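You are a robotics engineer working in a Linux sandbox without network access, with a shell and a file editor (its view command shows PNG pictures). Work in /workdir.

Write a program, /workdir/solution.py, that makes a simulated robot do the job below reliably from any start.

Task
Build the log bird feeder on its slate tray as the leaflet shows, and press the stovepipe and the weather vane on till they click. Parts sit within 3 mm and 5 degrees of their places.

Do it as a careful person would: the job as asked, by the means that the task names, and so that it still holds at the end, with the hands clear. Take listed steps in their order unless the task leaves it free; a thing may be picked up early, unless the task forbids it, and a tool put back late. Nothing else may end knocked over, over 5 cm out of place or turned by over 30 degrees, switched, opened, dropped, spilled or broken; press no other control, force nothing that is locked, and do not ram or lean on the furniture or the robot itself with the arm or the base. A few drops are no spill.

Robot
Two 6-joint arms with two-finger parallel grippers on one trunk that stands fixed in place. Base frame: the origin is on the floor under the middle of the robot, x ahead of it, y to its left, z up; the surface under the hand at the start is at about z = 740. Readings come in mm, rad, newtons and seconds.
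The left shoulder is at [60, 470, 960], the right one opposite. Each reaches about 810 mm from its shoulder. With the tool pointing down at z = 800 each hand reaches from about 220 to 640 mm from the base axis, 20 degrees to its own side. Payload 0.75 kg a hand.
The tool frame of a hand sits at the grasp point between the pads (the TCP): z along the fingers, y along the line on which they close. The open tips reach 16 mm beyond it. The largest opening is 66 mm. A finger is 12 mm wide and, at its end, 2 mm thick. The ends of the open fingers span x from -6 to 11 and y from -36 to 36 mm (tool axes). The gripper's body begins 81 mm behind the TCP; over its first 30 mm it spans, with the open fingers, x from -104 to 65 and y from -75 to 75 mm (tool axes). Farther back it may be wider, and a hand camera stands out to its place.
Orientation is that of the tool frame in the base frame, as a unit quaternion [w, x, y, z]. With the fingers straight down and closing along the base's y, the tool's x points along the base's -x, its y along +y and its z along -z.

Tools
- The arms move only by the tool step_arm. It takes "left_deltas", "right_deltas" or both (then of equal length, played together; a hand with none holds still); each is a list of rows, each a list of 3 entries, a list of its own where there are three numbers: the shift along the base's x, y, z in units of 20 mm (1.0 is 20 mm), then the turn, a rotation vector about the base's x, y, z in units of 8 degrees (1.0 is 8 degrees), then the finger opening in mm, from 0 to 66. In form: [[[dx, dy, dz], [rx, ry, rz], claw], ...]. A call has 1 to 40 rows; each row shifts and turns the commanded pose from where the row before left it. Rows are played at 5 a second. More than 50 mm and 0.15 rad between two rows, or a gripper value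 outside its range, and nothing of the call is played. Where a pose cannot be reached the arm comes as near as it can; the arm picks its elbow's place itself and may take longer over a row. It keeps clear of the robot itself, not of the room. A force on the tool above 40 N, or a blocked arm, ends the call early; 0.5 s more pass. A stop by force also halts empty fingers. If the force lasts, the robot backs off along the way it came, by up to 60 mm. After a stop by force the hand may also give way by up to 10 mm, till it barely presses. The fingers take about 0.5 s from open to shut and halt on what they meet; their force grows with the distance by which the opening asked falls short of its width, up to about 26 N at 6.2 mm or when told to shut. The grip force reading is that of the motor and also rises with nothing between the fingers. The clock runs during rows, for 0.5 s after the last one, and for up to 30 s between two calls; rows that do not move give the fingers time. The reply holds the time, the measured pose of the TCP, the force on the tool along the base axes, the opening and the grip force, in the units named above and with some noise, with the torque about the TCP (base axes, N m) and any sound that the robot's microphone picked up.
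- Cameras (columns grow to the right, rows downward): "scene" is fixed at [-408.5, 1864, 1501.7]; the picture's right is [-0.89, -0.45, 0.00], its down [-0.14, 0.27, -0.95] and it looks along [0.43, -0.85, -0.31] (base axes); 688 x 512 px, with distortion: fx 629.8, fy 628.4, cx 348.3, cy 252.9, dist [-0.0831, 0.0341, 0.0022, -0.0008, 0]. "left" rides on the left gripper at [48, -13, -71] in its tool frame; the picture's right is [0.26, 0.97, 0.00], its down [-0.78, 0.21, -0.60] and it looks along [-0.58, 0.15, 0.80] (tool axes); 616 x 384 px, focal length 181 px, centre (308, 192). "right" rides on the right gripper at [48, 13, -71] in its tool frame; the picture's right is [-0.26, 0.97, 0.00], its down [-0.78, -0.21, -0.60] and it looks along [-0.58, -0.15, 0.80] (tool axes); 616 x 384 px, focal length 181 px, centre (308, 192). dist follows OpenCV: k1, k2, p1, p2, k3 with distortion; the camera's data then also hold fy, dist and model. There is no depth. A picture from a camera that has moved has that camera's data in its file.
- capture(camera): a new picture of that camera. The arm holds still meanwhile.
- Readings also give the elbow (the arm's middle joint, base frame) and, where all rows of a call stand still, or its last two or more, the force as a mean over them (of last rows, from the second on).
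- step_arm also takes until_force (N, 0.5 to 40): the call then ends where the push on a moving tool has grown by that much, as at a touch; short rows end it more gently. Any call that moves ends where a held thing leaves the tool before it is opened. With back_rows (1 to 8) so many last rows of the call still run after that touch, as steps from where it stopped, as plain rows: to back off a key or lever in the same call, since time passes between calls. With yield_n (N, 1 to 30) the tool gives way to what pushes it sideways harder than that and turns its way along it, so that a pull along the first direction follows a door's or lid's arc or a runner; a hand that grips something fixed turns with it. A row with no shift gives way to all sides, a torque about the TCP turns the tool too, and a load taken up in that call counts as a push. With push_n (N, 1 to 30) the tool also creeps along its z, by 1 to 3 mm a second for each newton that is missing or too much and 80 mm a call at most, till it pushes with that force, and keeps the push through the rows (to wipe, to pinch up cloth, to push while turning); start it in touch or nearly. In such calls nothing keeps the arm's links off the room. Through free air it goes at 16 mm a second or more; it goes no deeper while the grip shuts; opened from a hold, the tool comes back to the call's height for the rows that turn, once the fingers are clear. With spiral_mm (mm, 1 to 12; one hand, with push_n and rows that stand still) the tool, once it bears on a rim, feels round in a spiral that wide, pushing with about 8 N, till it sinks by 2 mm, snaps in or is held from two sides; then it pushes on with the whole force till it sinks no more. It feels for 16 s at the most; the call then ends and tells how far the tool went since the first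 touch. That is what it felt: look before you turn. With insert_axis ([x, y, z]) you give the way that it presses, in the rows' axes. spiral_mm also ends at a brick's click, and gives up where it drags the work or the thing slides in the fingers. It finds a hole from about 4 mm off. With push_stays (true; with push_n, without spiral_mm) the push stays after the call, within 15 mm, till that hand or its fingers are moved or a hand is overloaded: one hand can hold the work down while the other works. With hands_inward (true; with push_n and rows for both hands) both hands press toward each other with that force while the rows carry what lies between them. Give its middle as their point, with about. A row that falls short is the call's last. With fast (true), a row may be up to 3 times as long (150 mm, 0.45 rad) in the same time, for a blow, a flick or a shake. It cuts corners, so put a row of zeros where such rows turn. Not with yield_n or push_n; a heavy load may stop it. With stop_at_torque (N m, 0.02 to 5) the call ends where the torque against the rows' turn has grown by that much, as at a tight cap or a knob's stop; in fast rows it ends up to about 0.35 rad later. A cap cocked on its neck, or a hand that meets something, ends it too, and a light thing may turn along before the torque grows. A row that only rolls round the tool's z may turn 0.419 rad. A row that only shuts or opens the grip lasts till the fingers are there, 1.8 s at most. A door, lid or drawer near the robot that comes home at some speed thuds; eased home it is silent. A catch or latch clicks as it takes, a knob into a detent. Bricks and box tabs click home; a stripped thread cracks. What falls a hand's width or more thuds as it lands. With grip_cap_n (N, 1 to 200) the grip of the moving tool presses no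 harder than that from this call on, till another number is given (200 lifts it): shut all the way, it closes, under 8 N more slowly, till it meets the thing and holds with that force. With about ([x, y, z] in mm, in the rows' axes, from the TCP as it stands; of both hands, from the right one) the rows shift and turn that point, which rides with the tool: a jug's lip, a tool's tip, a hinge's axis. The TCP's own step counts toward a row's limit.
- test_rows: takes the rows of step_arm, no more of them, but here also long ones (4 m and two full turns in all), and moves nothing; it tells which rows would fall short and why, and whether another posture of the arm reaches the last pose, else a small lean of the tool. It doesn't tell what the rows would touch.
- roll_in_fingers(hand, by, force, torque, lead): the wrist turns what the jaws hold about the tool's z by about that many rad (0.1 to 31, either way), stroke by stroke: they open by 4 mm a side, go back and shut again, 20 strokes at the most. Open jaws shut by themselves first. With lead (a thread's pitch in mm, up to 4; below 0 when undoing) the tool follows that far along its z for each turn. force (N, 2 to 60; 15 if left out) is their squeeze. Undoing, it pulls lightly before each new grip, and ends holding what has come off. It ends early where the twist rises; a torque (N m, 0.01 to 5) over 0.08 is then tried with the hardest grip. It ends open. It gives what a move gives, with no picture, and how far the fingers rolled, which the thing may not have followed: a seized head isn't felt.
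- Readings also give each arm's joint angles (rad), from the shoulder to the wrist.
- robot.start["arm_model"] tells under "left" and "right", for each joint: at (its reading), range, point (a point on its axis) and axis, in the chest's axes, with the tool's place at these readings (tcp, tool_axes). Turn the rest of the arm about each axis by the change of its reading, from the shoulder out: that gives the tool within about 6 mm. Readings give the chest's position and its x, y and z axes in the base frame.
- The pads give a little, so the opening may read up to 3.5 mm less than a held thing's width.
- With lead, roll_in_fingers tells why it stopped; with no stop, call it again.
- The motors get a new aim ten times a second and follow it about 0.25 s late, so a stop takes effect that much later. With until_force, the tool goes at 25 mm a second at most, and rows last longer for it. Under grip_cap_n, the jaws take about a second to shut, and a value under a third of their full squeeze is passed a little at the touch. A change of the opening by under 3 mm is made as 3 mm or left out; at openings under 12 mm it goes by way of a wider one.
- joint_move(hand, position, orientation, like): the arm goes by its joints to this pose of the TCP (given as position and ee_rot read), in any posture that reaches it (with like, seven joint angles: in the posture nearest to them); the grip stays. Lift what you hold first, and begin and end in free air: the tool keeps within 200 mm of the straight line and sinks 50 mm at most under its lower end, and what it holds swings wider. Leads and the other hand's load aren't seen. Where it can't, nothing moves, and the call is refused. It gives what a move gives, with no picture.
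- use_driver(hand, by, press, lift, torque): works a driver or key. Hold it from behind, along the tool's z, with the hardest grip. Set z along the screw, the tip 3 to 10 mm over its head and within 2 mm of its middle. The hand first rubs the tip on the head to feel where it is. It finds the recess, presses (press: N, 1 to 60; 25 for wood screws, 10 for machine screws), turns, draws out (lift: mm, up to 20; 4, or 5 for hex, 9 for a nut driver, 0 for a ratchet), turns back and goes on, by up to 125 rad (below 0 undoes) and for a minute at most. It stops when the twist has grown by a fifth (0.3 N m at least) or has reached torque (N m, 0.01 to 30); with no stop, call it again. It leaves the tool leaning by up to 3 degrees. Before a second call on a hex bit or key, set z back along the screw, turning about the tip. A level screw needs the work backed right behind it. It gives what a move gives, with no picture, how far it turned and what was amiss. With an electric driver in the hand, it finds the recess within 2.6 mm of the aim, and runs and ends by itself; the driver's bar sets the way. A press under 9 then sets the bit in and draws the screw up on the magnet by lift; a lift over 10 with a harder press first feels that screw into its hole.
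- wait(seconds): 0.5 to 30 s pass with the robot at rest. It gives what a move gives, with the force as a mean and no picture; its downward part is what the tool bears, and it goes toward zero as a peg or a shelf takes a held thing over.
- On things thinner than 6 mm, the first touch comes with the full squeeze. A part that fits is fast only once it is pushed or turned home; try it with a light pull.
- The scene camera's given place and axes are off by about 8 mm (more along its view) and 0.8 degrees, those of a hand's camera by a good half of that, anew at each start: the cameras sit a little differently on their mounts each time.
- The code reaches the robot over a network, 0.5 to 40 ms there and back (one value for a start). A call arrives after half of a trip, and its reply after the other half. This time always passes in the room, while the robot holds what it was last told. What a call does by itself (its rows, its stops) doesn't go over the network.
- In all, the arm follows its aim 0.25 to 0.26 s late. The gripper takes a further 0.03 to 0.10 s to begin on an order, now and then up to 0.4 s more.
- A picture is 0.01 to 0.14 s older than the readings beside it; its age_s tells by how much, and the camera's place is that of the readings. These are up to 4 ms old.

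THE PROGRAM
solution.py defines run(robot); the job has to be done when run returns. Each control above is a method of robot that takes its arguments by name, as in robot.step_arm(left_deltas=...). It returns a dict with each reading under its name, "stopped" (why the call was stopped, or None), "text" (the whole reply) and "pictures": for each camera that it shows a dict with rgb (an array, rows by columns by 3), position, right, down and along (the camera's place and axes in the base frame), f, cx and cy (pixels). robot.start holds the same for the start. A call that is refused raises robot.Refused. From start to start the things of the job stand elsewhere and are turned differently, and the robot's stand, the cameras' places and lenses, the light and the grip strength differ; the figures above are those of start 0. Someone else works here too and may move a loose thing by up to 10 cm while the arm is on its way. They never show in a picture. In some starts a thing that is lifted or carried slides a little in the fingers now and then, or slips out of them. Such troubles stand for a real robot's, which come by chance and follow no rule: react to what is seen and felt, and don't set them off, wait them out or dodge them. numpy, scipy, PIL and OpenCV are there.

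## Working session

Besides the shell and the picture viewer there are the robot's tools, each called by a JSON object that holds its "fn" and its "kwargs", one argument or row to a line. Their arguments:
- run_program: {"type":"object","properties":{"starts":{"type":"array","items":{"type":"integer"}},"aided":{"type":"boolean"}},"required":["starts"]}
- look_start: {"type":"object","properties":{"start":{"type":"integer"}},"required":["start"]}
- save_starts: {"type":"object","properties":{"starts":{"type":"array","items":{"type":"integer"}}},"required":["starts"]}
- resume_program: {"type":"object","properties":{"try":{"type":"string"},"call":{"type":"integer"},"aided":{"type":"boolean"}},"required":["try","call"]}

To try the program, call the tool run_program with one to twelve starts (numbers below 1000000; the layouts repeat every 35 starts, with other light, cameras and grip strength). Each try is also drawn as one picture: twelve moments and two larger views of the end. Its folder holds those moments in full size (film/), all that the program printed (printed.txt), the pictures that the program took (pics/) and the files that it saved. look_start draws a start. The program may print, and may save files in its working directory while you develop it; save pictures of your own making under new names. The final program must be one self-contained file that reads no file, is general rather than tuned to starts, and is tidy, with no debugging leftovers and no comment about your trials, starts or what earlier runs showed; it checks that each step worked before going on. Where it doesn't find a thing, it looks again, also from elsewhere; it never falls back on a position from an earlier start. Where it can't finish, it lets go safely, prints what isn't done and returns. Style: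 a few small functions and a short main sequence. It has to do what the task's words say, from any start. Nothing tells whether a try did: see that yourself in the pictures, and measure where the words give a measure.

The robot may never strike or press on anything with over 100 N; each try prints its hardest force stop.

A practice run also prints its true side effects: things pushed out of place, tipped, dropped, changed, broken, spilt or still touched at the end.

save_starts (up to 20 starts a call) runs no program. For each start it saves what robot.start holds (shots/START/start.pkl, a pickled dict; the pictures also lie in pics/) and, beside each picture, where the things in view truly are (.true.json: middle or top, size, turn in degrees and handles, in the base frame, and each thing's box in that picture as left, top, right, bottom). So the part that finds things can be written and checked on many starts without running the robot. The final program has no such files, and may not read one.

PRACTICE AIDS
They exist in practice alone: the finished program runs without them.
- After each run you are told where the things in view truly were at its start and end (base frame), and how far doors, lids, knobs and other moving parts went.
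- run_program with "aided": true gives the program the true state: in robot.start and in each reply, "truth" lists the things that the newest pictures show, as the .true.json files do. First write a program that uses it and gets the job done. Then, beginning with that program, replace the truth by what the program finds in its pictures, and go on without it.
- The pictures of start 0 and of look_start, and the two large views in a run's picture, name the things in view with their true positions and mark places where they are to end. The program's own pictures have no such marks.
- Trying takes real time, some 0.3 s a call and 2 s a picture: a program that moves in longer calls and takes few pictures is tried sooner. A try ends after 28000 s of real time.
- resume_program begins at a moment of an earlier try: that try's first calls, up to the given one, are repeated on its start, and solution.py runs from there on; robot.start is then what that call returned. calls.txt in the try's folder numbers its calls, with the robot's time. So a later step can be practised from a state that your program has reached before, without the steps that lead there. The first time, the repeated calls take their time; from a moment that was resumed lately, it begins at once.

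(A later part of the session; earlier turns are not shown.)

View /tmp/a.png

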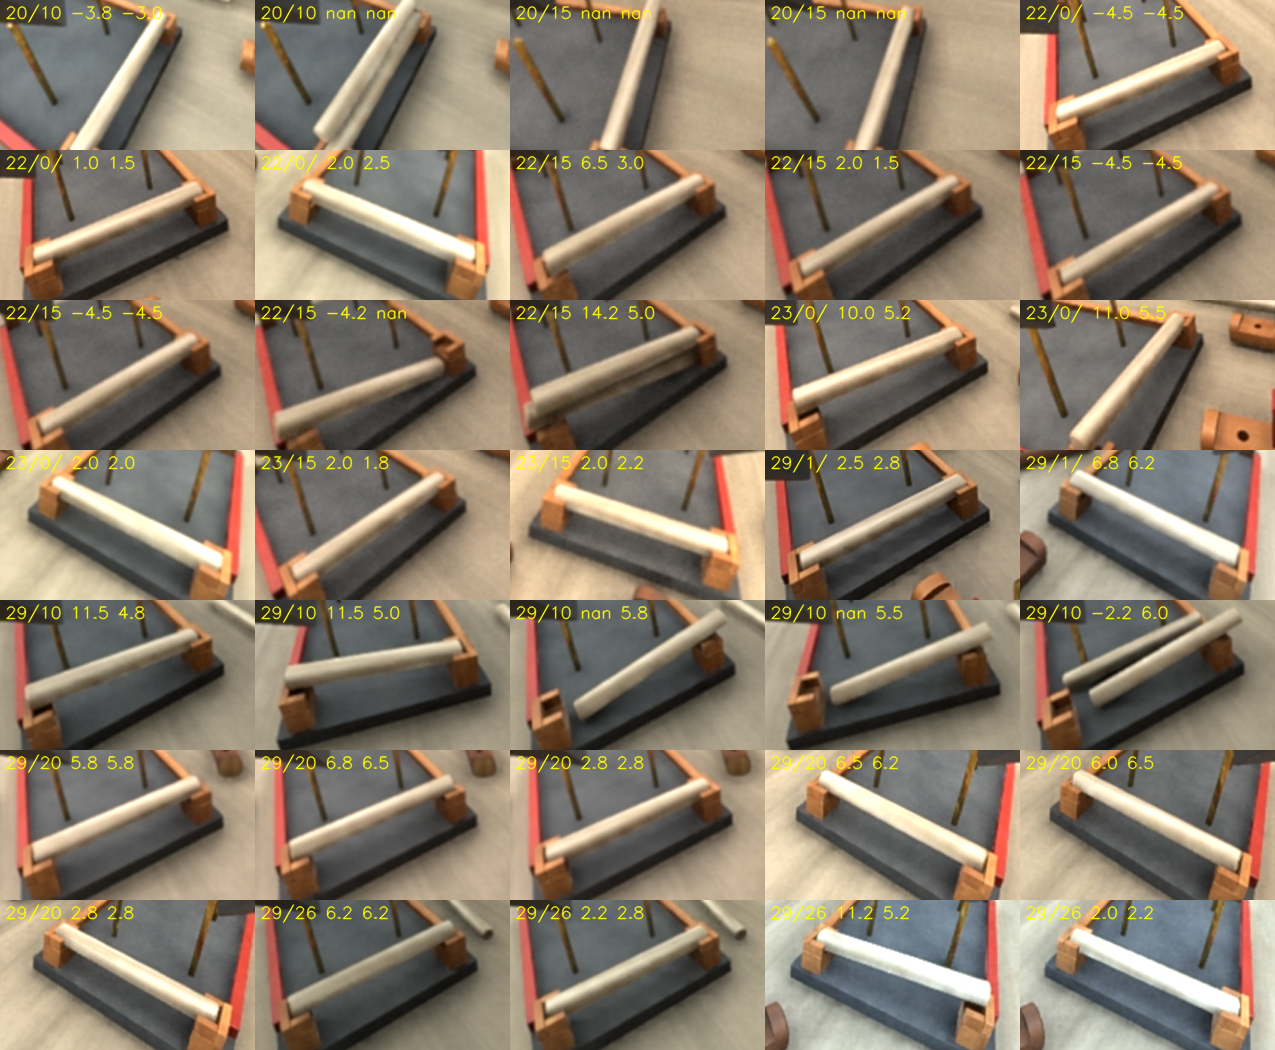

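```bash
cd /workdir; wc -l dev/src/*; cat dev/src/00_head.py dev/src/10_geometry.py dev/src/15_parts.py
```

```text
   37 dev/src/00_head.py
  136 dev/src/10_geometry.py
   96 dev/src/15_parts.py
  156 dev/src/20_vision.py
  178 dev/src/25_search.py
  258 dev/src/30_arm.py
   81 dev/src/40_setup.py
  109 dev/src/45_site.py
  186 dev/src/50_plan.py
  329 dev/src/60_handle.py
   32 dev/src/70_main.py
 1598 total
from collections import Counter
from contextlib import suppress
from functools import cache, cached_property
from itertools import product
from operator import itemgetter

import cv2
import numpy as np
from numpy.linalg import inv, norm
from scipy.ndimage import distance_transform_edt, maximum_filter1d
from scipy.optimize import least_squares
from scipy.spatial import ConvexHull
from scipy.spatial.transform import Rotation

TABLE = 740.0
merit = itemgetter(0)

# Ranges of log(red / green), log(blue / green) and log(green), each relative to the table's colour.
COLOURS = {
    'table': [(-0.08, 0.06), (-0.08, 0.10), (-1.6, 0.8)],
    'pine': [(0.15, 0.55), (-0.70, -0.18), (-1.6, 0.5)],
    'walnut': [(0.15, 0.50), (-0.30, 0.02), (-2.0, 0.0)],
    'grain': [(0.03, 0.25), (-0.50, -0.10), (-1.8, 0.0)],
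    'birch': [(-0.08, 0.06), (-0.12, 0.10), (-0.8, 1.0)],
    'slate': [(-0.22, -0.06), (0.10, 0.28), (-1.8, 0.0)],
    'red': [(0.45, 1.30), (-0.20, 0.18), (-2.2, -0.1)],
    'green': [(-0.80, -0.22), (-0.25, 0.15), (-2.2, 0.1)],
    'brass': [(-0.05, 0.45), (-1.30, -0.15), (-1.8, 0.9)],
    'copper': [(0.28, 1.00), (-1.20, -0.25), (-1.8, 0.6)],
    'black': [(-0.25, 0.05), (-0.02, 0.32), (-3.5, -0.6)],
    'iron': [(-0.25, 0.30), (-0.15, 0.32), (-3.5, -0.6)],
    'ink': [(-0.40, 0.60), (-0.60, 0.25), (-3.0, -0.4)],
    'hole': [(-0.20, 0.80), (-0.90, 0.25), (-4.0, -0.45)],
    'finger': [(-0.25, 0.15), (-0.10, 0.35), (-3.5, -0.4)],
}
MATERIAL = {name: index for index, name in enumerate(COLOURS)}
PALETTE = np.array(list(COLOURS.values()), np.float32)
# ---------------------------------------------------------------- poses

X, Y, Z = np.eye(3)
DOWNWARD = np.diag([-1.0, 1.0, -1.0])


def pose(position=(0, 0, 0), rotation=np.eye(3)):
    result = np.eye(4)
    result[:3, :3], result[:3, 3] = rotation, position
    return result


def turn(vector):
    """The rotation matrix of a rotation vector."""
    return cv2.Rodrigues(np.array(vector, float))[0]


def spin(axis, degrees):
    return turn(axis * np.radians(degrees))


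def turn_vector(rotation):
    return Rotation.from_matrix(rotation).as_rotvec()


def shifted(frame, offset):
    return pose(offset) @ frame


def raised(frame, height):
    return shifted(frame, (0, 0, height))


def moved(frame, points):
    return points @ frame[:3, :3].T + frame[:3, 3]


def unit(vectors):
    return vectors / (norm(vectors, axis=-1, keepdims=True) + 1e-12)


def between(start, end, step):
    """Poses on the straight way from start to end, about step millimetres apart; a radian counts as 150."""
    shift, twist = end[:3, 3] - start[:3, 3], turn_vector(end[:3, :3] @ start[:3, :3].T)
    shares = np.linspace(0, 1, int(max(norm(shift), 150 * norm(twist)) / step) + 2)[1:]
    return np.array([pose(start[:3, 3] + share * shift, turn(share * twist) @ start[:3, :3]) for share in shares])


def misfit(frame, place):
    """How a frame lies off its place, along and about the place's axes, in millimetres and degrees."""
    relative = inv(place) @ frame
    return np.concatenate([relative[:3, 3], np.degrees(turn_vector(relative[:3, :3]))])


def heading(frame):
    """The direction of a frame's x axis on the table, in degrees."""
    return np.degrees(np.arctan2(frame[1, 0], frame[0, 0]))


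# ---------------------------------------------------------------- shapes

class Shape:
    """A rigid thing made of convex solids, each given as (material, corner points)."""

    def __init__(self, solids):
        self.materials = np.array([MATERIAL[name] for name, _ in solids])
        self.corners = np.vstack([points for _, points in solids])
        self.middles = np.array([np.mean(points, axis=0) for _, points in solids])
        planes, ends, sides, owners, first = [], [], [], [], 0
        for index, (_, points) in enumerate(solids):
            hull = ConvexHull(points)
            planes.append(np.unique(hull.equations.round(5) + 0.0, axis=0))
            normals = hull.equations[:, :3]
            for face, corner in np.argwhere(hull.neighbors > np.arange(len(normals))[:, None]):
                pair = normals[[face, hull.neighbors[face, corner]]]
                if pair[0] @ pair[1] < 0.9999:
                    ends.append(first + np.delete(hull.simplices[face], corner))
                    sides.append(pair)
                    owners.append(index)
            first += len(points)
        self.ends, self.sides, self.owners = np.array(ends), np.array(sides), np.array(owners)
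        self.planes = np.vstack(planes).astype(np.float32)
        self.starts = np.cumsum([0] + [len(group) for group in planes[:-1]])
        self.low, self.high = self.corners.min(axis=0), self.corners.max(axis=0)
        self.filling = np.vstack([lattice(*zip(points.min(axis=0), points.max(axis=0)), 25) for _, points in solids])

    def hit(self, eye, rays):
        """How far along each ray from the eye the shape is met, and the material there."""
        depth, material = np.full(len(rays), np.inf), np.zeros(len(rays), int)
        with np.errstate(all='ignore'):
            slabs = (np.array([self.low, self.high]) - eye)[:, None] / rays
            near = slabs.min(axis=0).max(axis=1) <= slabs.max(axis=0).min(axis=1)
            if near.any():
                slope = rays[near].astype(np.float32) @ self.planes[:, :3].T
                reach = -(self.planes @ np.append(eye, 1).astype(np.float32)) / slope
                enter = np.maximum.reduceat(np.where(slope < 0, reach, -np.inf), self.starts, axis=1)
                leave = np.minimum.reduceat(np.where(slope >= 0, reach, np.inf), self.starts, axis=1)
                enter[(enter > leave) | (enter < 0)] = np.inf
                depth[near], material[near] = enter.min(axis=1), self.materials[enter.argmin(axis=1)]
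        return depth, material * np.isfinite(depth)


def box(x, y, z):
    return np.array([(a, b, c) for a in x for b in y for c in z], float)


def lattice(x, y, z, step):
    """Points about step apart that fill a box."""
    return box(*(np.linspace(low, high, int((high - low) / step + 1.7)) for low, high in (x, y, z)))


def both(half):
    return -half, half


def lathe(profile, x=0.0, y=0.0, sides=16):
    """The points of a solid of revolution about an upright axis, from (z, radius) pairs."""
    angles = np.arange(sides) * 2 * np.pi / sides
    return np.array([(x + r * np.cos(a), y + r * np.sin(a), z) for z, r in profile for a in angles])


def rod(profile, squareness, sides=24):
    """The points of a rod along x with a rounded square section, from (x, half width) pairs."""
    angles = np.arange(sides) * 2 * np.pi / sides
    ring = np.column_stack([np.cos(angles), np.sin(angles)])
    ring /= norm(ring, squareness, axis=1, keepdims=True)
    return np.array([(x, *(half * point)) for x, half in profile for point in ring])


def plate(outline, thickness):
    """The points of a flat plate in the x-z plane."""
    return np.array([(x, y, z) for x, z in outline for y in both(thickness / 2)], float)


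def disc(x, z, radius):
    return 'hole', lathe([(z - 0.05, radius), (z + 0.05, radius)], x)
# ---------------------------------------------------------------- the parts, as measured

def log_solids(wood, hole):
    """A notched log along x with a hole on either side of its middle."""
    core = rod([(-hole - 14, 11.8), (hole + 14, 11.8)], 2.7)
    core[:, 2] = np.where(abs(core[:, 2]) > 5.5, np.sign(core[:, 2]) * 6, core[:, 2])
    solids = [(wood, core), (wood, rod([(14 - hole, 11.8), (hole - 14, 11.8)], 2.7))]
    for end in (1, -1):
        solids.append((wood, rod([(end * (hole + x), r) for x, r in [(14, 11.8), (21, 11.8), (22, 10.8)]], 2.7)))
        solids.append(('grain', rod([(end * (hole + x), 10.5) for x in (22, 22.05)], 2.7)))
        solids.append(disc(end * hole, 6, 3.4))
    return solids


def gable_solids(paint, pin):
    face = [(-30, 8), (30, 8), (30, 38.5), (7, 53), (-7, 53), (-30, 38.5)]
    spike = lathe([(53, pin), (85.5, pin), (87, pin - 1)])
    return log_solids('pine', 45) + [(paint, plate(face, 11.8)), ('brass', spike)]


def roof_solids():
    """The origin is on top of the ridge beam, and x runs from the small hole to the large one."""
    slope = [(12, -20.6), (73, -61.7), (69.5, -66), (12, -26.6)]
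    solids = [('pine', box(both(66), both(12), (-22, 0))), disc(-35, 0, 4.3), disc(35, 0, 6.25)]
    return solids + [('green', np.array([(x, side * y, z) for x in both(66) for y, z in slope])) for side in (1, -1)]


def vane_solids():
    """The origin is at the mouth of the socket, and x points to the fish's head."""
    body = [(19.3, 37.2), (11.6, 43), (-0.3, 44.7), (-12.8, 37.2), (-0.8, 29.6), (12.1, 31.4)]
    tail = [(-12.3, 37.2), (-20.6, 43.4), (-20.6, 29.6)]
    solids = lathe([(0, 8), (17.7, 8)]), lathe([(17.7, 1.9), (30.6, 1.9)], sides=8), plate(body, 1.6), plate(tail, 1.6)
    return [('copper', points) for points in solids]


def pipe_solids():
    profiles = [(0, 9), (30.5, 9)], [(30.5, 6), (33.4, 6)], [(33.4, 13), (34, 13), (42.5, 0.5)]
    return [('iron', lathe(profile)) for profile in profiles]


def tray_solids():
    """The origin is on top of the slate, and x points away from the red rail."""
    solids = [('slate', box(both(72), both(105), (-0.5, 0))), ('black', box(both(72), both(105), (-11.5, -0.5))),
              ('black', box(both(30), both(60), (-14, -11.5))),
              ('red', box((-72, -64), both(80), (0, 8))), ('pine', box((66, 72), both(80), (0, 8)))]
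    cradle = [box((48, 64), (82, 104), (0, 16)), box((59, 64), (82, 104), (16, 24.5)),
              box((48, 59), (82, 86), (16, 24.5)), box((48, 59), (100, 104), (16, 24.5))]
    for x, y in [(1, 1), (1, -1), (-1, 1), (-1, -1)]:
        solids.append(('brass', lathe([(0, 2.5), (91.5, 2.5), (93.3, 1)], 35 * x, 45 * y)))
        solids += [('pine', block * (x, y, 1)) for block in cradle]
    return solids


def leaflet_solids():
    """The leaning card, known by its picture of the feeder from above; the origin is on its bottom edge."""
    printed = [('green', 0.6, (7, 36), (15, 77)), ('green', 0.6, (-36, -7), (15, 77)), ('pine', 0.6, (-7, 7), (15, 77)),
               ('ink', 0.3, both(51), (11, 81)), ('table', 0.0, (-91, 329), (0, 297))]
    return [(colour, box((-raised, 1), across, up) @ spin(Y, 30).T) for colour, raised, across, up in printed]


SHAPES = {name: Shape(solids) for name, solids in {
    'tray': tray_solids(),
    'leaflet': leaflet_solids(),
    'perch': [('birch', rod([(-58, 5.3), (-57.3, 6), (57.3, 6), (58, 5.3)], 2, 16))],
    'long log': log_solids('pine', 45),
    'short log': log_solids('walnut', 35),
    'red gable': gable_solids('red', 3),
    'green gable': gable_solids('green', 5),
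    'roof': roof_solids(),
    'vane': vane_solids(),
    'pipe': pipe_solids(),
}.items()}

KIT = Counter({'leaflet': 1, 'roof': 1, 'red gable': 1, 'green gable': 1, 'long log': 6, 'short log': 6, 'perch': 2,
               'pipe': 1, 'vane': 1})
REVERSIBLE = 'perch', 'long log', 'short log', 'red gable', 'green gable'
PINNED = 'long log', 'short log', 'red gable', 'green gable', 'roof'
RESTS = {name: [np.eye(3)] for name in SHAPES}
RESTS['pipe'] = [spin(Y, 83)]
RESTS['vane'] += [spin(X, 90) @ spin(Z, roll) for roll in (0, 180, -16, 16, 164, 196)]


def leaflet_steps():
    """The parts in the leaflet's order, each with its place on the tray and how far it slides down into it."""
    for y in both(93):
        yield 'perch', pose((0, y, 22)), 8.5
    for z in (12, 36, 60):
        for x in both(-35):
            yield 'long log', pose((x, 0, z), spin(Z, 90)), 99.3 - z
        for y in both(45):
            yield 'short log', pose((0, y, z + 12)), 87.3 - z
    yield 'green gable', pose((35, 0, 84), spin(Z, 90)), 15.3
    yield 'red gable', pose((-35, 0, 84), spin(Z, 90)), 15.3
    yield 'roof', pose((0, 0, 161)), 32
    yield 'pipe', pose((35, 0, 161)), 10
    yield 'vane', pose((-35, 0, 161), spin(Z, 90)), 10
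```

```bash
cd /workdir; cat dev/src/20_vision.py dev/src/25_search.py
```

```text
# ---------------------------------------------------------------- seeing

class View:
    """One picture of a hand camera, with the camera's pose as far as it is known."""

    def __init__(self, picture, camera, white, hand=()):
        self.rgb = cv2.GaussianBlur(picture['rgb'].astype(np.float32), (0, 0), 0.6)
        self.camera, self.white, self.hand = camera, white, hand
        self.focal, self.centre = picture['f'], np.array([picture['cx'], picture['cy']]) - 0.5

    def pixels(self, points):
        local = moved(inv(self.camera), points)
        return self.centre + self.focal * local[..., :2] / np.maximum(local[..., 2:], 1.0)

    def rays(self, pixels):
        flat = (pixels - self.centre) / self.focal
        return np.concatenate([flat, np.ones_like(flat[..., :1])], axis=-1) @ self.camera[:3, :3].T

    def on_level(self, pixels, height):
        rays, eye = self.rays(pixels), self.camera[:3, 3]
        return eye + rays * (height - eye[2]) / np.minimum(rays[..., 2:], -1e-3)

    def inside(self, pixels, margin=3):
        return np.all((pixels > margin) & (pixels < np.array(self.rgb.shape[1::-1]) - 1 - margin), axis=-1)

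    def colours(self, pixels):
        return cv2.remap(self.rgb, pixels.astype(np.float32), None, cv2.INTER_CUBIC, borderMode=cv2.BORDER_REPLICATE)

    def likeness(self, colours, material):
        """From 0 to 1: how well colours suit a material, judged against the table's colour."""
        red, green, blue = np.moveaxis(np.log((np.maximum(colours, 0) + 4) / (self.white + 4)), -1, 0)
        seen = np.stack([red - green, blue - green, green], axis=-1)
        beyond = np.maximum(PALETTE[material, :, 0] - seen, seen - PALETTE[material, :, 1]).clip(0)
        return np.exp(-0.5 * np.sum((beyond / (0.05, 0.05, 0.2)) ** 2, axis=-1))

    @cached_property
    def layers(self):
        """The likeness of every pixel to every material; -1 where the hand or the picture's rim is."""
        height, width = self.rgb.shape[:2]
        layers = np.stack([self.likeness(self.rgb, material) for material in MATERIAL.values()]).astype(np.float32)
        green, table = self.rgb[..., 1].clip(0, 255), layers[MATERIAL['table']]
        window = 2 * int(25 * self.focal / (self.camera[2, 3] - TABLE)) + 1
        around = np.maximum(cv2.medianBlur(green.astype(np.uint8), window),
                            cv2.blur(green * table, (window, window)) / cv2.blur(table, (window, window)).clip(0.6))
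        brightness = np.log((green + 4) / (around + 4))
        layers[MATERIAL['birch']] *= (brightness / 0.1 - 0.5).clip(0, 1)
        layers[MATERIAL['iron']] *= (-brightness / 0.25 - 0.8).clip(0, 1)
        coarse = np.stack(np.meshgrid(np.arange(2, width, 4), np.arange(2, height, 4)), axis=-1)
        hand = np.isfinite(self.cast(coarse.reshape(-1, 2), [])[0]).reshape(coarse.shape[:2]).astype(np.uint8)
        layers[:, cv2.resize(cv2.dilate(hand, np.ones((3, 3))), (width, height)) > 0] = -1
        layers[:, [0, -1]] = layers[:, :, [0, -1]] = -1
        return layers.reshape(len(layers), -1)

    def cells(self, points):
        """Where points are seen, as indices into the layers."""
        height, width = self.rgb.shape[:2]
        x, y, z = (self.camera[:3, :3].T @ (points - self.camera[:3, 3]).reshape(-1, 3).T).astype(np.float32)
        scale = np.float32(self.focal) / np.maximum(z, 1)
        columns, rows = (x * scale + float(self.centre[0] + 0.5)).clip(0, width - 1), (y * scale + float(self.centre[1] + 0.5)).clip(0, height - 1)
        return (rows.astype(int) * width + columns.astype(int)).reshape(points.shape[:-1])

    def cast(self, pixels, things, hand=True):
        """For each pixel: the depth, material and index of the first of the things (or the hand) on its ray."""
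        rays, eye = self.rays(pixels), self.camera[:3, 3]
        depth, material, which = np.full(len(rays), np.inf), np.zeros(len(rays), int), np.full(len(rays), -1)
        for index, (shape, frame) in enumerate([*things, *((s, self.camera @ f) for s, f in self.hand if hand)]):
            there, stuff = shape.hit((eye - frame[:3, 3]) @ frame[:3, :3], rays @ frame[:3, :3])
            nearer = there < depth
            depth[nearer], material[nearer], which[nearer] = there[nearer], stuff[nearer], index
        return depth, material, which


def outline(view, shape, frame, spacing):
    """Points on the silhouettes of a shape's solids, with their outward normals in the picture and materials."""
    eye = moved(inv(frame), view.camera[:3, 3])
    ends = shape.corners[shape.ends]
    facing = np.einsum('ijk,ik->ij', shape.sides, eye - ends[:, 0]) > 0
    edges = np.flatnonzero(facing[:, 0] != facing[:, 1])
    length = norm(np.diff(view.pixels(moved(frame, ends[edges])), axis=1)[:, 0], axis=1)
    count = np.ceil(length.clip(0.1, 400) / spacing).astype(int)
    share = ((np.arange(count.sum()) - np.repeat(np.cumsum(count) - count, count) + 0.5) / np.repeat(count, count))[:, None]
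    weight = np.repeat(np.minimum(length / count / spacing, 1), count)
    edges = np.repeat(edges, count)
    start, end, owner = ends[edges, 0], ends[edges, 1], shape.owners[edges]
    across = np.cross(start - eye, end - eye)
    across *= -np.sign(np.sum(across * (shape.middles[owner] - eye), axis=1, keepdims=True))
    normals = unit((across @ frame[:3, :3].T @ view.camera[:3, :3])[:, :2])
    return moved(frame, start + share * (end - start)), normals, shape.materials[owner], weight, shape.ends[edges], share


def visible_edges(view, things, others, spacing):
    """The outline points of things at which the picture should show a change of material."""
    parts = [outline(view, shape, frame, spacing) for shape, frame in things]
    owner = np.repeat(np.arange(len(parts)), [len(part[0]) for part in parts])
    points, normals, inner, weight, ends, share = (np.concatenate(column) for column in zip(*parts))
    pixels, distance = view.pixels(points), moved(inv(view.camera), points)[:, 2]
    keep = view.inside(pixels) & (distance > 15)
    points, normals, inner, weight, owner, pixels, distance, ends, share = (
        array[keep] for array in (points, normals, inner, weight, owner, pixels, distance, ends, share))
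    probes = np.concatenate([pixels + normals * step for step in (-1.0, 0.15, 2.0)])
    depth, material, which = (array.reshape(3, -1) for array in view.cast(probes, [*things, *others]))
    outer = material[2]
    keep = (which[0] == owner) & (material[0] == inner) & (depth[1] > distance - 0.8) & (material[1] == outer)
    keep &= (outer != inner) & (outer != MATERIAL['finger'])
    return points[keep], normals[keep], inner[keep], outer[keep], weight[keep], owner[keep], ends[keep], share[keep]


def edge_strengths(view, pixels, normals, inner, outer, reach):
    """Along each normal: where the picture has edges, and how well each suits the two materials."""
    steps = np.arange(-reach - 2.0, reach + 2.1, 0.5)
    line = pixels[:, None] + normals[:, None] * steps[:, None]
    along = normals[:, None, ::-1] * (1, -1)
    colours = (view.colours(line + 0.7 * along) + view.colours(line - 0.7 * along)) / 2
    slope = norm(colours[:, 2:] - colours[:, :-2], axis=2)
    before, here, after = slope[:, 2:-4], slope[:, 3:-3], slope[:, 4:-2]
    peak = (here > before) & (here >= after)
    offsets = steps[4:-4] + np.where(peak, 0.25 * (after - before) / (2 * here - before - after + 1e-6), 0)
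    within, without = colours[:, 1:-7], colours[:, 7:-1]
    suits = view.likeness(within, inner[:, None]) * (0.25 + 0.75 * view.likeness(without, outer[:, None]))
    contrast = (here / (norm(colours[:, 4:-4], axis=2) + 50)) ** 2
    dark = np.isin(inner, [MATERIAL[name] for name in ('black', 'iron', 'finger')])
    expected = np.where(dark & (outer == MATERIAL['table']), 0.3, 0.05)[:, None]
    return offsets, peak * suits * contrast / (contrast + expected ** 2)


def align(view, things, others, pivot, spread, reaches=(8, 4, 2, 2), spacing=3.0):
    """Move things as one body till their outlines lie on the picture's edges.

    The motion is about the frame pivot; spread gives its expected size along and about that frame's axes
    (mm, degrees). A seventh unknown is by how many pixels blur widens the outline. Returns the motion and
    the share of the outline that was found, with all its directions counting alike.
    """
    stiffness = np.diag(1 / np.concatenate([spread[:3], np.radians(spread[3:]), [0.4]]) ** 2)
    twist, motion = np.zeros(7), np.eye(4)
    for reach in reaches:
        points, normals, inner, outer, weight, *_ = visible_edges(
            view, [(shape, motion @ frame) for shape, frame in things], others, spacing * (1 + (reach > 4)))
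        if len(points) < 8:
            return motion, 0.0
        pixels, local = view.pixels(points), moved(inv(motion @ pivot), points)
        offsets, strength = edge_strengths(view, pixels, normals, inner, outer, reach)
        rows = np.arange(len(points))
        for width in np.geomspace(reach, max(reach / 5, 0.7), 6):
            seen = moved(inv(view.camera) @ motion @ pivot, local)
            error = offsets - twist[6] - np.sum((view.pixels(moved(motion @ pivot, local)) - pixels) * normals, axis=1)[:, None]
            trust = strength / (1 + (error / width) ** 2) ** 2
            best = trust.argmax(axis=1)
            error, trust = error[rows, best], trust[rows, best] * weight
            pull = np.column_stack([normals, -np.sum(normals * seen[:, :2], axis=1) / seen[:, 2]])
            pull = pull * view.focal / seen[:, 2:] @ view.camera[:3, :3].T @ pivot[:3, :3]
            jacobian = np.hstack([pull, np.cross(local @ turn(twist[3:6]).T, pull), np.ones((len(pull), 1))])
            weighted = jacobian.T * trust / width ** 2
            twist += np.linalg.solve(weighted @ jacobian + stiffness, weighted @ error - stiffness @ twist)
            motion = pivot @ pose(twist[:3], turn(twist[3:6])) @ inv(pivot)
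    rarity = weight / (10 * (normals @ normals.T - 0.9).clip(0) @ weight + 3)
    return motion, np.average((strength[rows, best] > 0.12) & (abs(error) < 1.2), weights=rarity)
# ---------------------------------------------------------------- searching

GRID = np.arange(0, 1000, 2.0), np.arange(-900, 900, 2.0)
SIDEWAYS, UPWARD = (2, 4, 8, 14, 24), (-2, 0, 6, 13, 22)  # five margins of clearance, from tight to wide


class Thing:
    """A shape somewhere in the room."""

    def __init__(self, name, frame):
        self.name, self.shape, self.frame = name, SHAPES[name], frame

    def __iter__(self):
        return iter((self.shape, self.frame))

    @property
    def heart(self):
        return moved(self.frame, self.shape.middles[0])

    def holds(self, points, margin):
        local = moved(inv(self.frame), points)
        return np.all((local > self.shape.low - margin) & (local < self.shape.high + margin), axis=-1)

    def at(self, frame):
        return Thing(self.name, frame)

    @cached_property
    def stamp(self):
        """The thing's window in the grid, and its heights there as widened by each margin."""
        corners = moved(self.frame, self.shape.corners)
        rows, columns = (slice(*np.searchsorted(axis, (c.min() - 28, c.max() + 28))) for axis, c in zip(GRID, corners.T))
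        heights = from_above(self, GRID[0][rows], GRID[1][columns])[0].astype(np.float32)
        discs = (cv2.getStructuringElement(cv2.MORPH_ELLIPSE, (radius + 1,) * 2) for radius in SIDEWAYS)
        return np.s_[:, rows, columns], np.array([cv2.dilate(heights, kernel) for kernel in discs])


def resting(name, way=0):
    """The pose of a part that lies on the table in one of its ways, with its first solid over the origin."""
    shape, rotation = SHAPES[name], RESTS[name][way]
    x, y, _ = rotation @ shape.middles[0]
    return pose((-x, -y, TABLE - (shape.corners @ rotation[2]).min()), rotation)


def way_of(thing):
    """Which of its ways of resting a part is nearest to."""
    return np.argmax([rotation[2] @ thing.frame[2, :3] for rotation in RESTS[thing.name]])


def from_above(thing, xs, ys):
    """The heights and materials of a thing over a grid."""
    eye = np.array([xs.mean() + 0.01, ys.mean() + 0.02, 20000])
    rays = np.stack(np.meshgrid(xs, ys, [TABLE], indexing='ij'), axis=-1).reshape(-1, 3) - eye
    depth, material = thing.shape.hit(moved(inv(thing.frame), eye), rays @ thing.frame[:3, :3])
    return (eye[2] + (TABLE - eye[2]) * depth.clip(0, 1)).reshape(len(xs), -1), material.reshape(len(xs), -1)


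@cache
def pattern(name, way):
    """Points with their materials and weights: on a resting part as seen from above, and on a ring around it."""
    thing = Thing(name, resting(name, way))
    xs, ys = (np.arange(c.min() - 14, c.max() + 14) for c in moved(thing.frame, thing.shape.corners).T[:2])
    height, material = from_above(thing, xs, ys)
    covered = material != MATERIAL['table']
    away, nearest = distance_transform_edt(~covered, return_indices=True)
    height, material = height[tuple(nearest)], material[tuple(nearest)]
    main = np.isin(material, np.flatnonzero(np.bincount(material[covered]) > 0.035 * covered.sum()))
    groups = []
    for mask, count in ((distance_transform_edt(covered) > 2.5, 60), ((away > 7) & (away < 11), 40)):
        i, j = np.random.default_rng(0).permutation(np.argwhere(mask & main))[:count].T
        weights = np.bincount(material[i, j])[material[i, j]] ** -0.5
        groups.append((np.column_stack([xs[i], ys[j], height[i, j]]), material[i, j], weights / weights.sum()))
    return groups


def guesses(view, name, way, others, centre, reach):
    """Likely places of a part in a picture near a centre, as (score, thing), each also turned end for end."""
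    model = Thing(name, resting(name, way))
    span, eye = np.arange(-reach, reach + 1, 7 if name in ('tray', 'roof') else 3.5), view.camera[:3, 3]
    seeds = np.stack(np.meshgrid(centre[0] + span, centre[1] + span, model.heart[2:]), axis=-1).reshape(-1, 3)
    on_table = (seeds[:, 0] > 205) & (seeds[:, 0] < (900 if name == 'leaflet' else 795)) & (abs(seeds[:, 1]) < 700)
    seeds = seeds[on_table & (view.layers[model.shape.materials[0], view.cells(seeds)] > 0.4)]
    seeds = seeds[view.cast(view.pixels(seeds), others)[0] > (seeds - eye) @ view.camera[:3, 2] - 5]
    if len(seeds) < 3:
        return []
    yaws, scores = np.arange(0, 180 if name in REVERSIBLE else 360, 10), []
    (core, stuff, weights), (ring, rim, shares) = pattern(name, way)
    for yaw in yaws:
        inside, around = (view.cells(seeds[:, None] * (1, 1, 0) + points @ spin(Z, yaw).T) for points in (core, ring))
        inside, alike, bare = view.layers[stuff, inside], view.layers[rim, around], view.layers[MATERIAL['table'], around]
        scores.append(inside.clip(0) @ weights / np.maximum((inside >= 0) @ weights, 0.8)
                      - (alike + 0.3 * (1 - bare)) * (alike >= 0) @ shares / np.maximum((alike >= 0) @ shares, 0.3))
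    scores, result = np.array(scores), []

    def best_of(table):
        turned, seed = np.unravel_index(table.argmax(), table.shape)
        result.append((table.max(), Thing(name, pose(seeds[seed] * (1, 1, 0), spin(Z, yaws[turned])) @ model.frame)))
        return yaws[turned], result[-1][1].holds(seeds, 8)
    while scores.max() > 0.3 and len(result) < 12:
        yaw, covered = best_of(scores)
        if name not in REVERSIBLE:
            best_of(scores * covered * (abs((yaws - yaw) % 360 - 180) < 35)[:, None])
        scores[:, covered] = 0
    return result


def agreement(view, thing, others):
    """How well the pixels that a thing should cover suit it, and which share of it is in sight."""
    corners = view.pixels(moved(thing.frame, thing.shape.corners)).clip(-300, 900)
    pixels = corners.min(axis=0) + np.ptp(corners, axis=0) * np.random.default_rng(0).random((900, 2))
    pixels = pixels[view.cast(pixels, [thing], hand=False)[1] != MATERIAL['table']]
    shown = pixels[view.inside(pixels)]
    _, material, which = view.cast(shown, [thing, *others])
    suits = view.layers[material, (shown + 0.5).astype(int) @ (1, view.rgb.shape[1])]
    suits, material = suits[(which == 0) & (suits >= 0)], material[(which == 0) & (suits >= 0)]
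    if len(suits) < 5:
        return 0.0, 0.0
    means = np.bincount(material, suits)[material] / np.bincount(material)[material]
    return np.exp(np.log(0.05 + 0.95 * means).mean()), len(suits) / len(pixels)


def bareness(view, thing, others):
    """How much of the table is seen on the worst side of a thing, unless known things hide it."""
    ring = moved(thing.frame @ inv(resting(thing.name, way_of(thing))), pattern(thing.name, way_of(thing))[1][0])
    ring[:, 2] = TABLE
    bare = view.layers[MATERIAL['table'], view.cells(ring)]
    bare[(bare < 0) | (view.cast(view.pixels(ring), [thing, *others])[2] >= 0)] = 1
    sides = (ring - thing.heart)[:, :2] @ [[1, 1, 0, -1], [0, 1, 1, 1]] > 0
    return min(bare[half].mean() for half in np.hstack([sides, ~sides]).T)


def doubles(thing):
    """A lying part and the poses that are easily taken for its own: slid along itself, or turned about."""
    if thing.name == 'perch':
        return [thing.at(thing.frame @ pose((slide, 0, 0))) for slide in (0, 7, -7, 14, -14)]
    if thing.name == 'vane':
        return [thing.at(thing.frame @ pose(rotation=spin(Y, yaw) @ spin(Z, roll))) for roll in (0, 180) for yaw in (0, 15, -15)]
    middle = pose(moved(thing.frame, (thing.shape.low + thing.shape.high) / 2))
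    yaws = {'pipe': (0, 20, -20, 180, 160, 200), 'roof': (0, 180)}.get(thing.name, (0,))
    return [thing.at(middle @ pose(rotation=spin(Z, yaw)) @ inv(middle) @ thing.frame) for yaw in yaws]


def snap(view, starts, others, spread, reaches, pivot=None):
    """Of several starts, the one that can be moved best onto its outline in a picture, as (share found, thing)."""
    fits = []
    for start in starts:
        motion, found = align(view, [start], others, pose(start.heart) if pivot is None else pivot, spread, reaches)
        fits.append((found - 0.04 * bool(fits), start.at(motion @ start.frame)))
    return max(fits, key=merit)


def fit(view, starts, others, spread=(5, 5, 2, 0.7, 0.7, 6), reaches=(20, 12, 8, 4, 2, 2), pivot=None):
    """A thing snapped to a picture and judged by outline and colours, as (quality, thing)."""
    found, seen = snap(view, starts, others, spread, reaches, pivot)
    return found * agreement(view, seen, others)[0], seen


def find(views, name, others, count=1, centre=None, reach=300):
    """The best fits of a part in pictures, as (quality, thing)."""
    leads = [(score, thing, view) for view in views for way in range(len(RESTS[name]))
             for score, thing in guesses(view, name, way, others, view.camera[:3, 3] if centre is None else centre, reach)]
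    fits, tried = [], []
    for _, thing, view in sorted(leads, key=merit, reverse=True):
        tries = [seer for seer, heart in tried if norm(thing.heart - heart) < 30]
        if len(tried) > 4 * count + 14 or len(tries) > (5 if count < 4 else 2) or tries.count(view) > 1 or any(
                other.holds(thing.heart, 6) for other in others):
            continue
        tried.append((view, thing.heart))
        found, thing = snap(view, doubles(thing), others, (5, 5, 2, 0.5, 0.5, 8), (8, 4, 2, 2))
        witnesses = [view] + sorted(views, key=lambda other: norm(other.camera[:3, 3] - thing.heart))[:4] * (len(views) > 1)
        suits, shares = np.transpose([agreement(other, thing, others) for other in witnesses])
        if name in ('perch', 'pipe', 'vane'):
            found *= min(1, 0.15 + 1.25 * bareness(view, thing, others))
        fits.append((found * np.average(suits, weights=shares ** 2 + 1e-6) * (0.7 + 0.3 * shares[0]), thing))
    result = []
    for quality, thing in sorted(fits, key=merit, reverse=True):
        if quality > 0.2 and not any(other.holds(thing.heart, 6) for other in [*others, *(taken for _, taken in result)]):
            result.append((quality, thing))
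    return result[:count]
```

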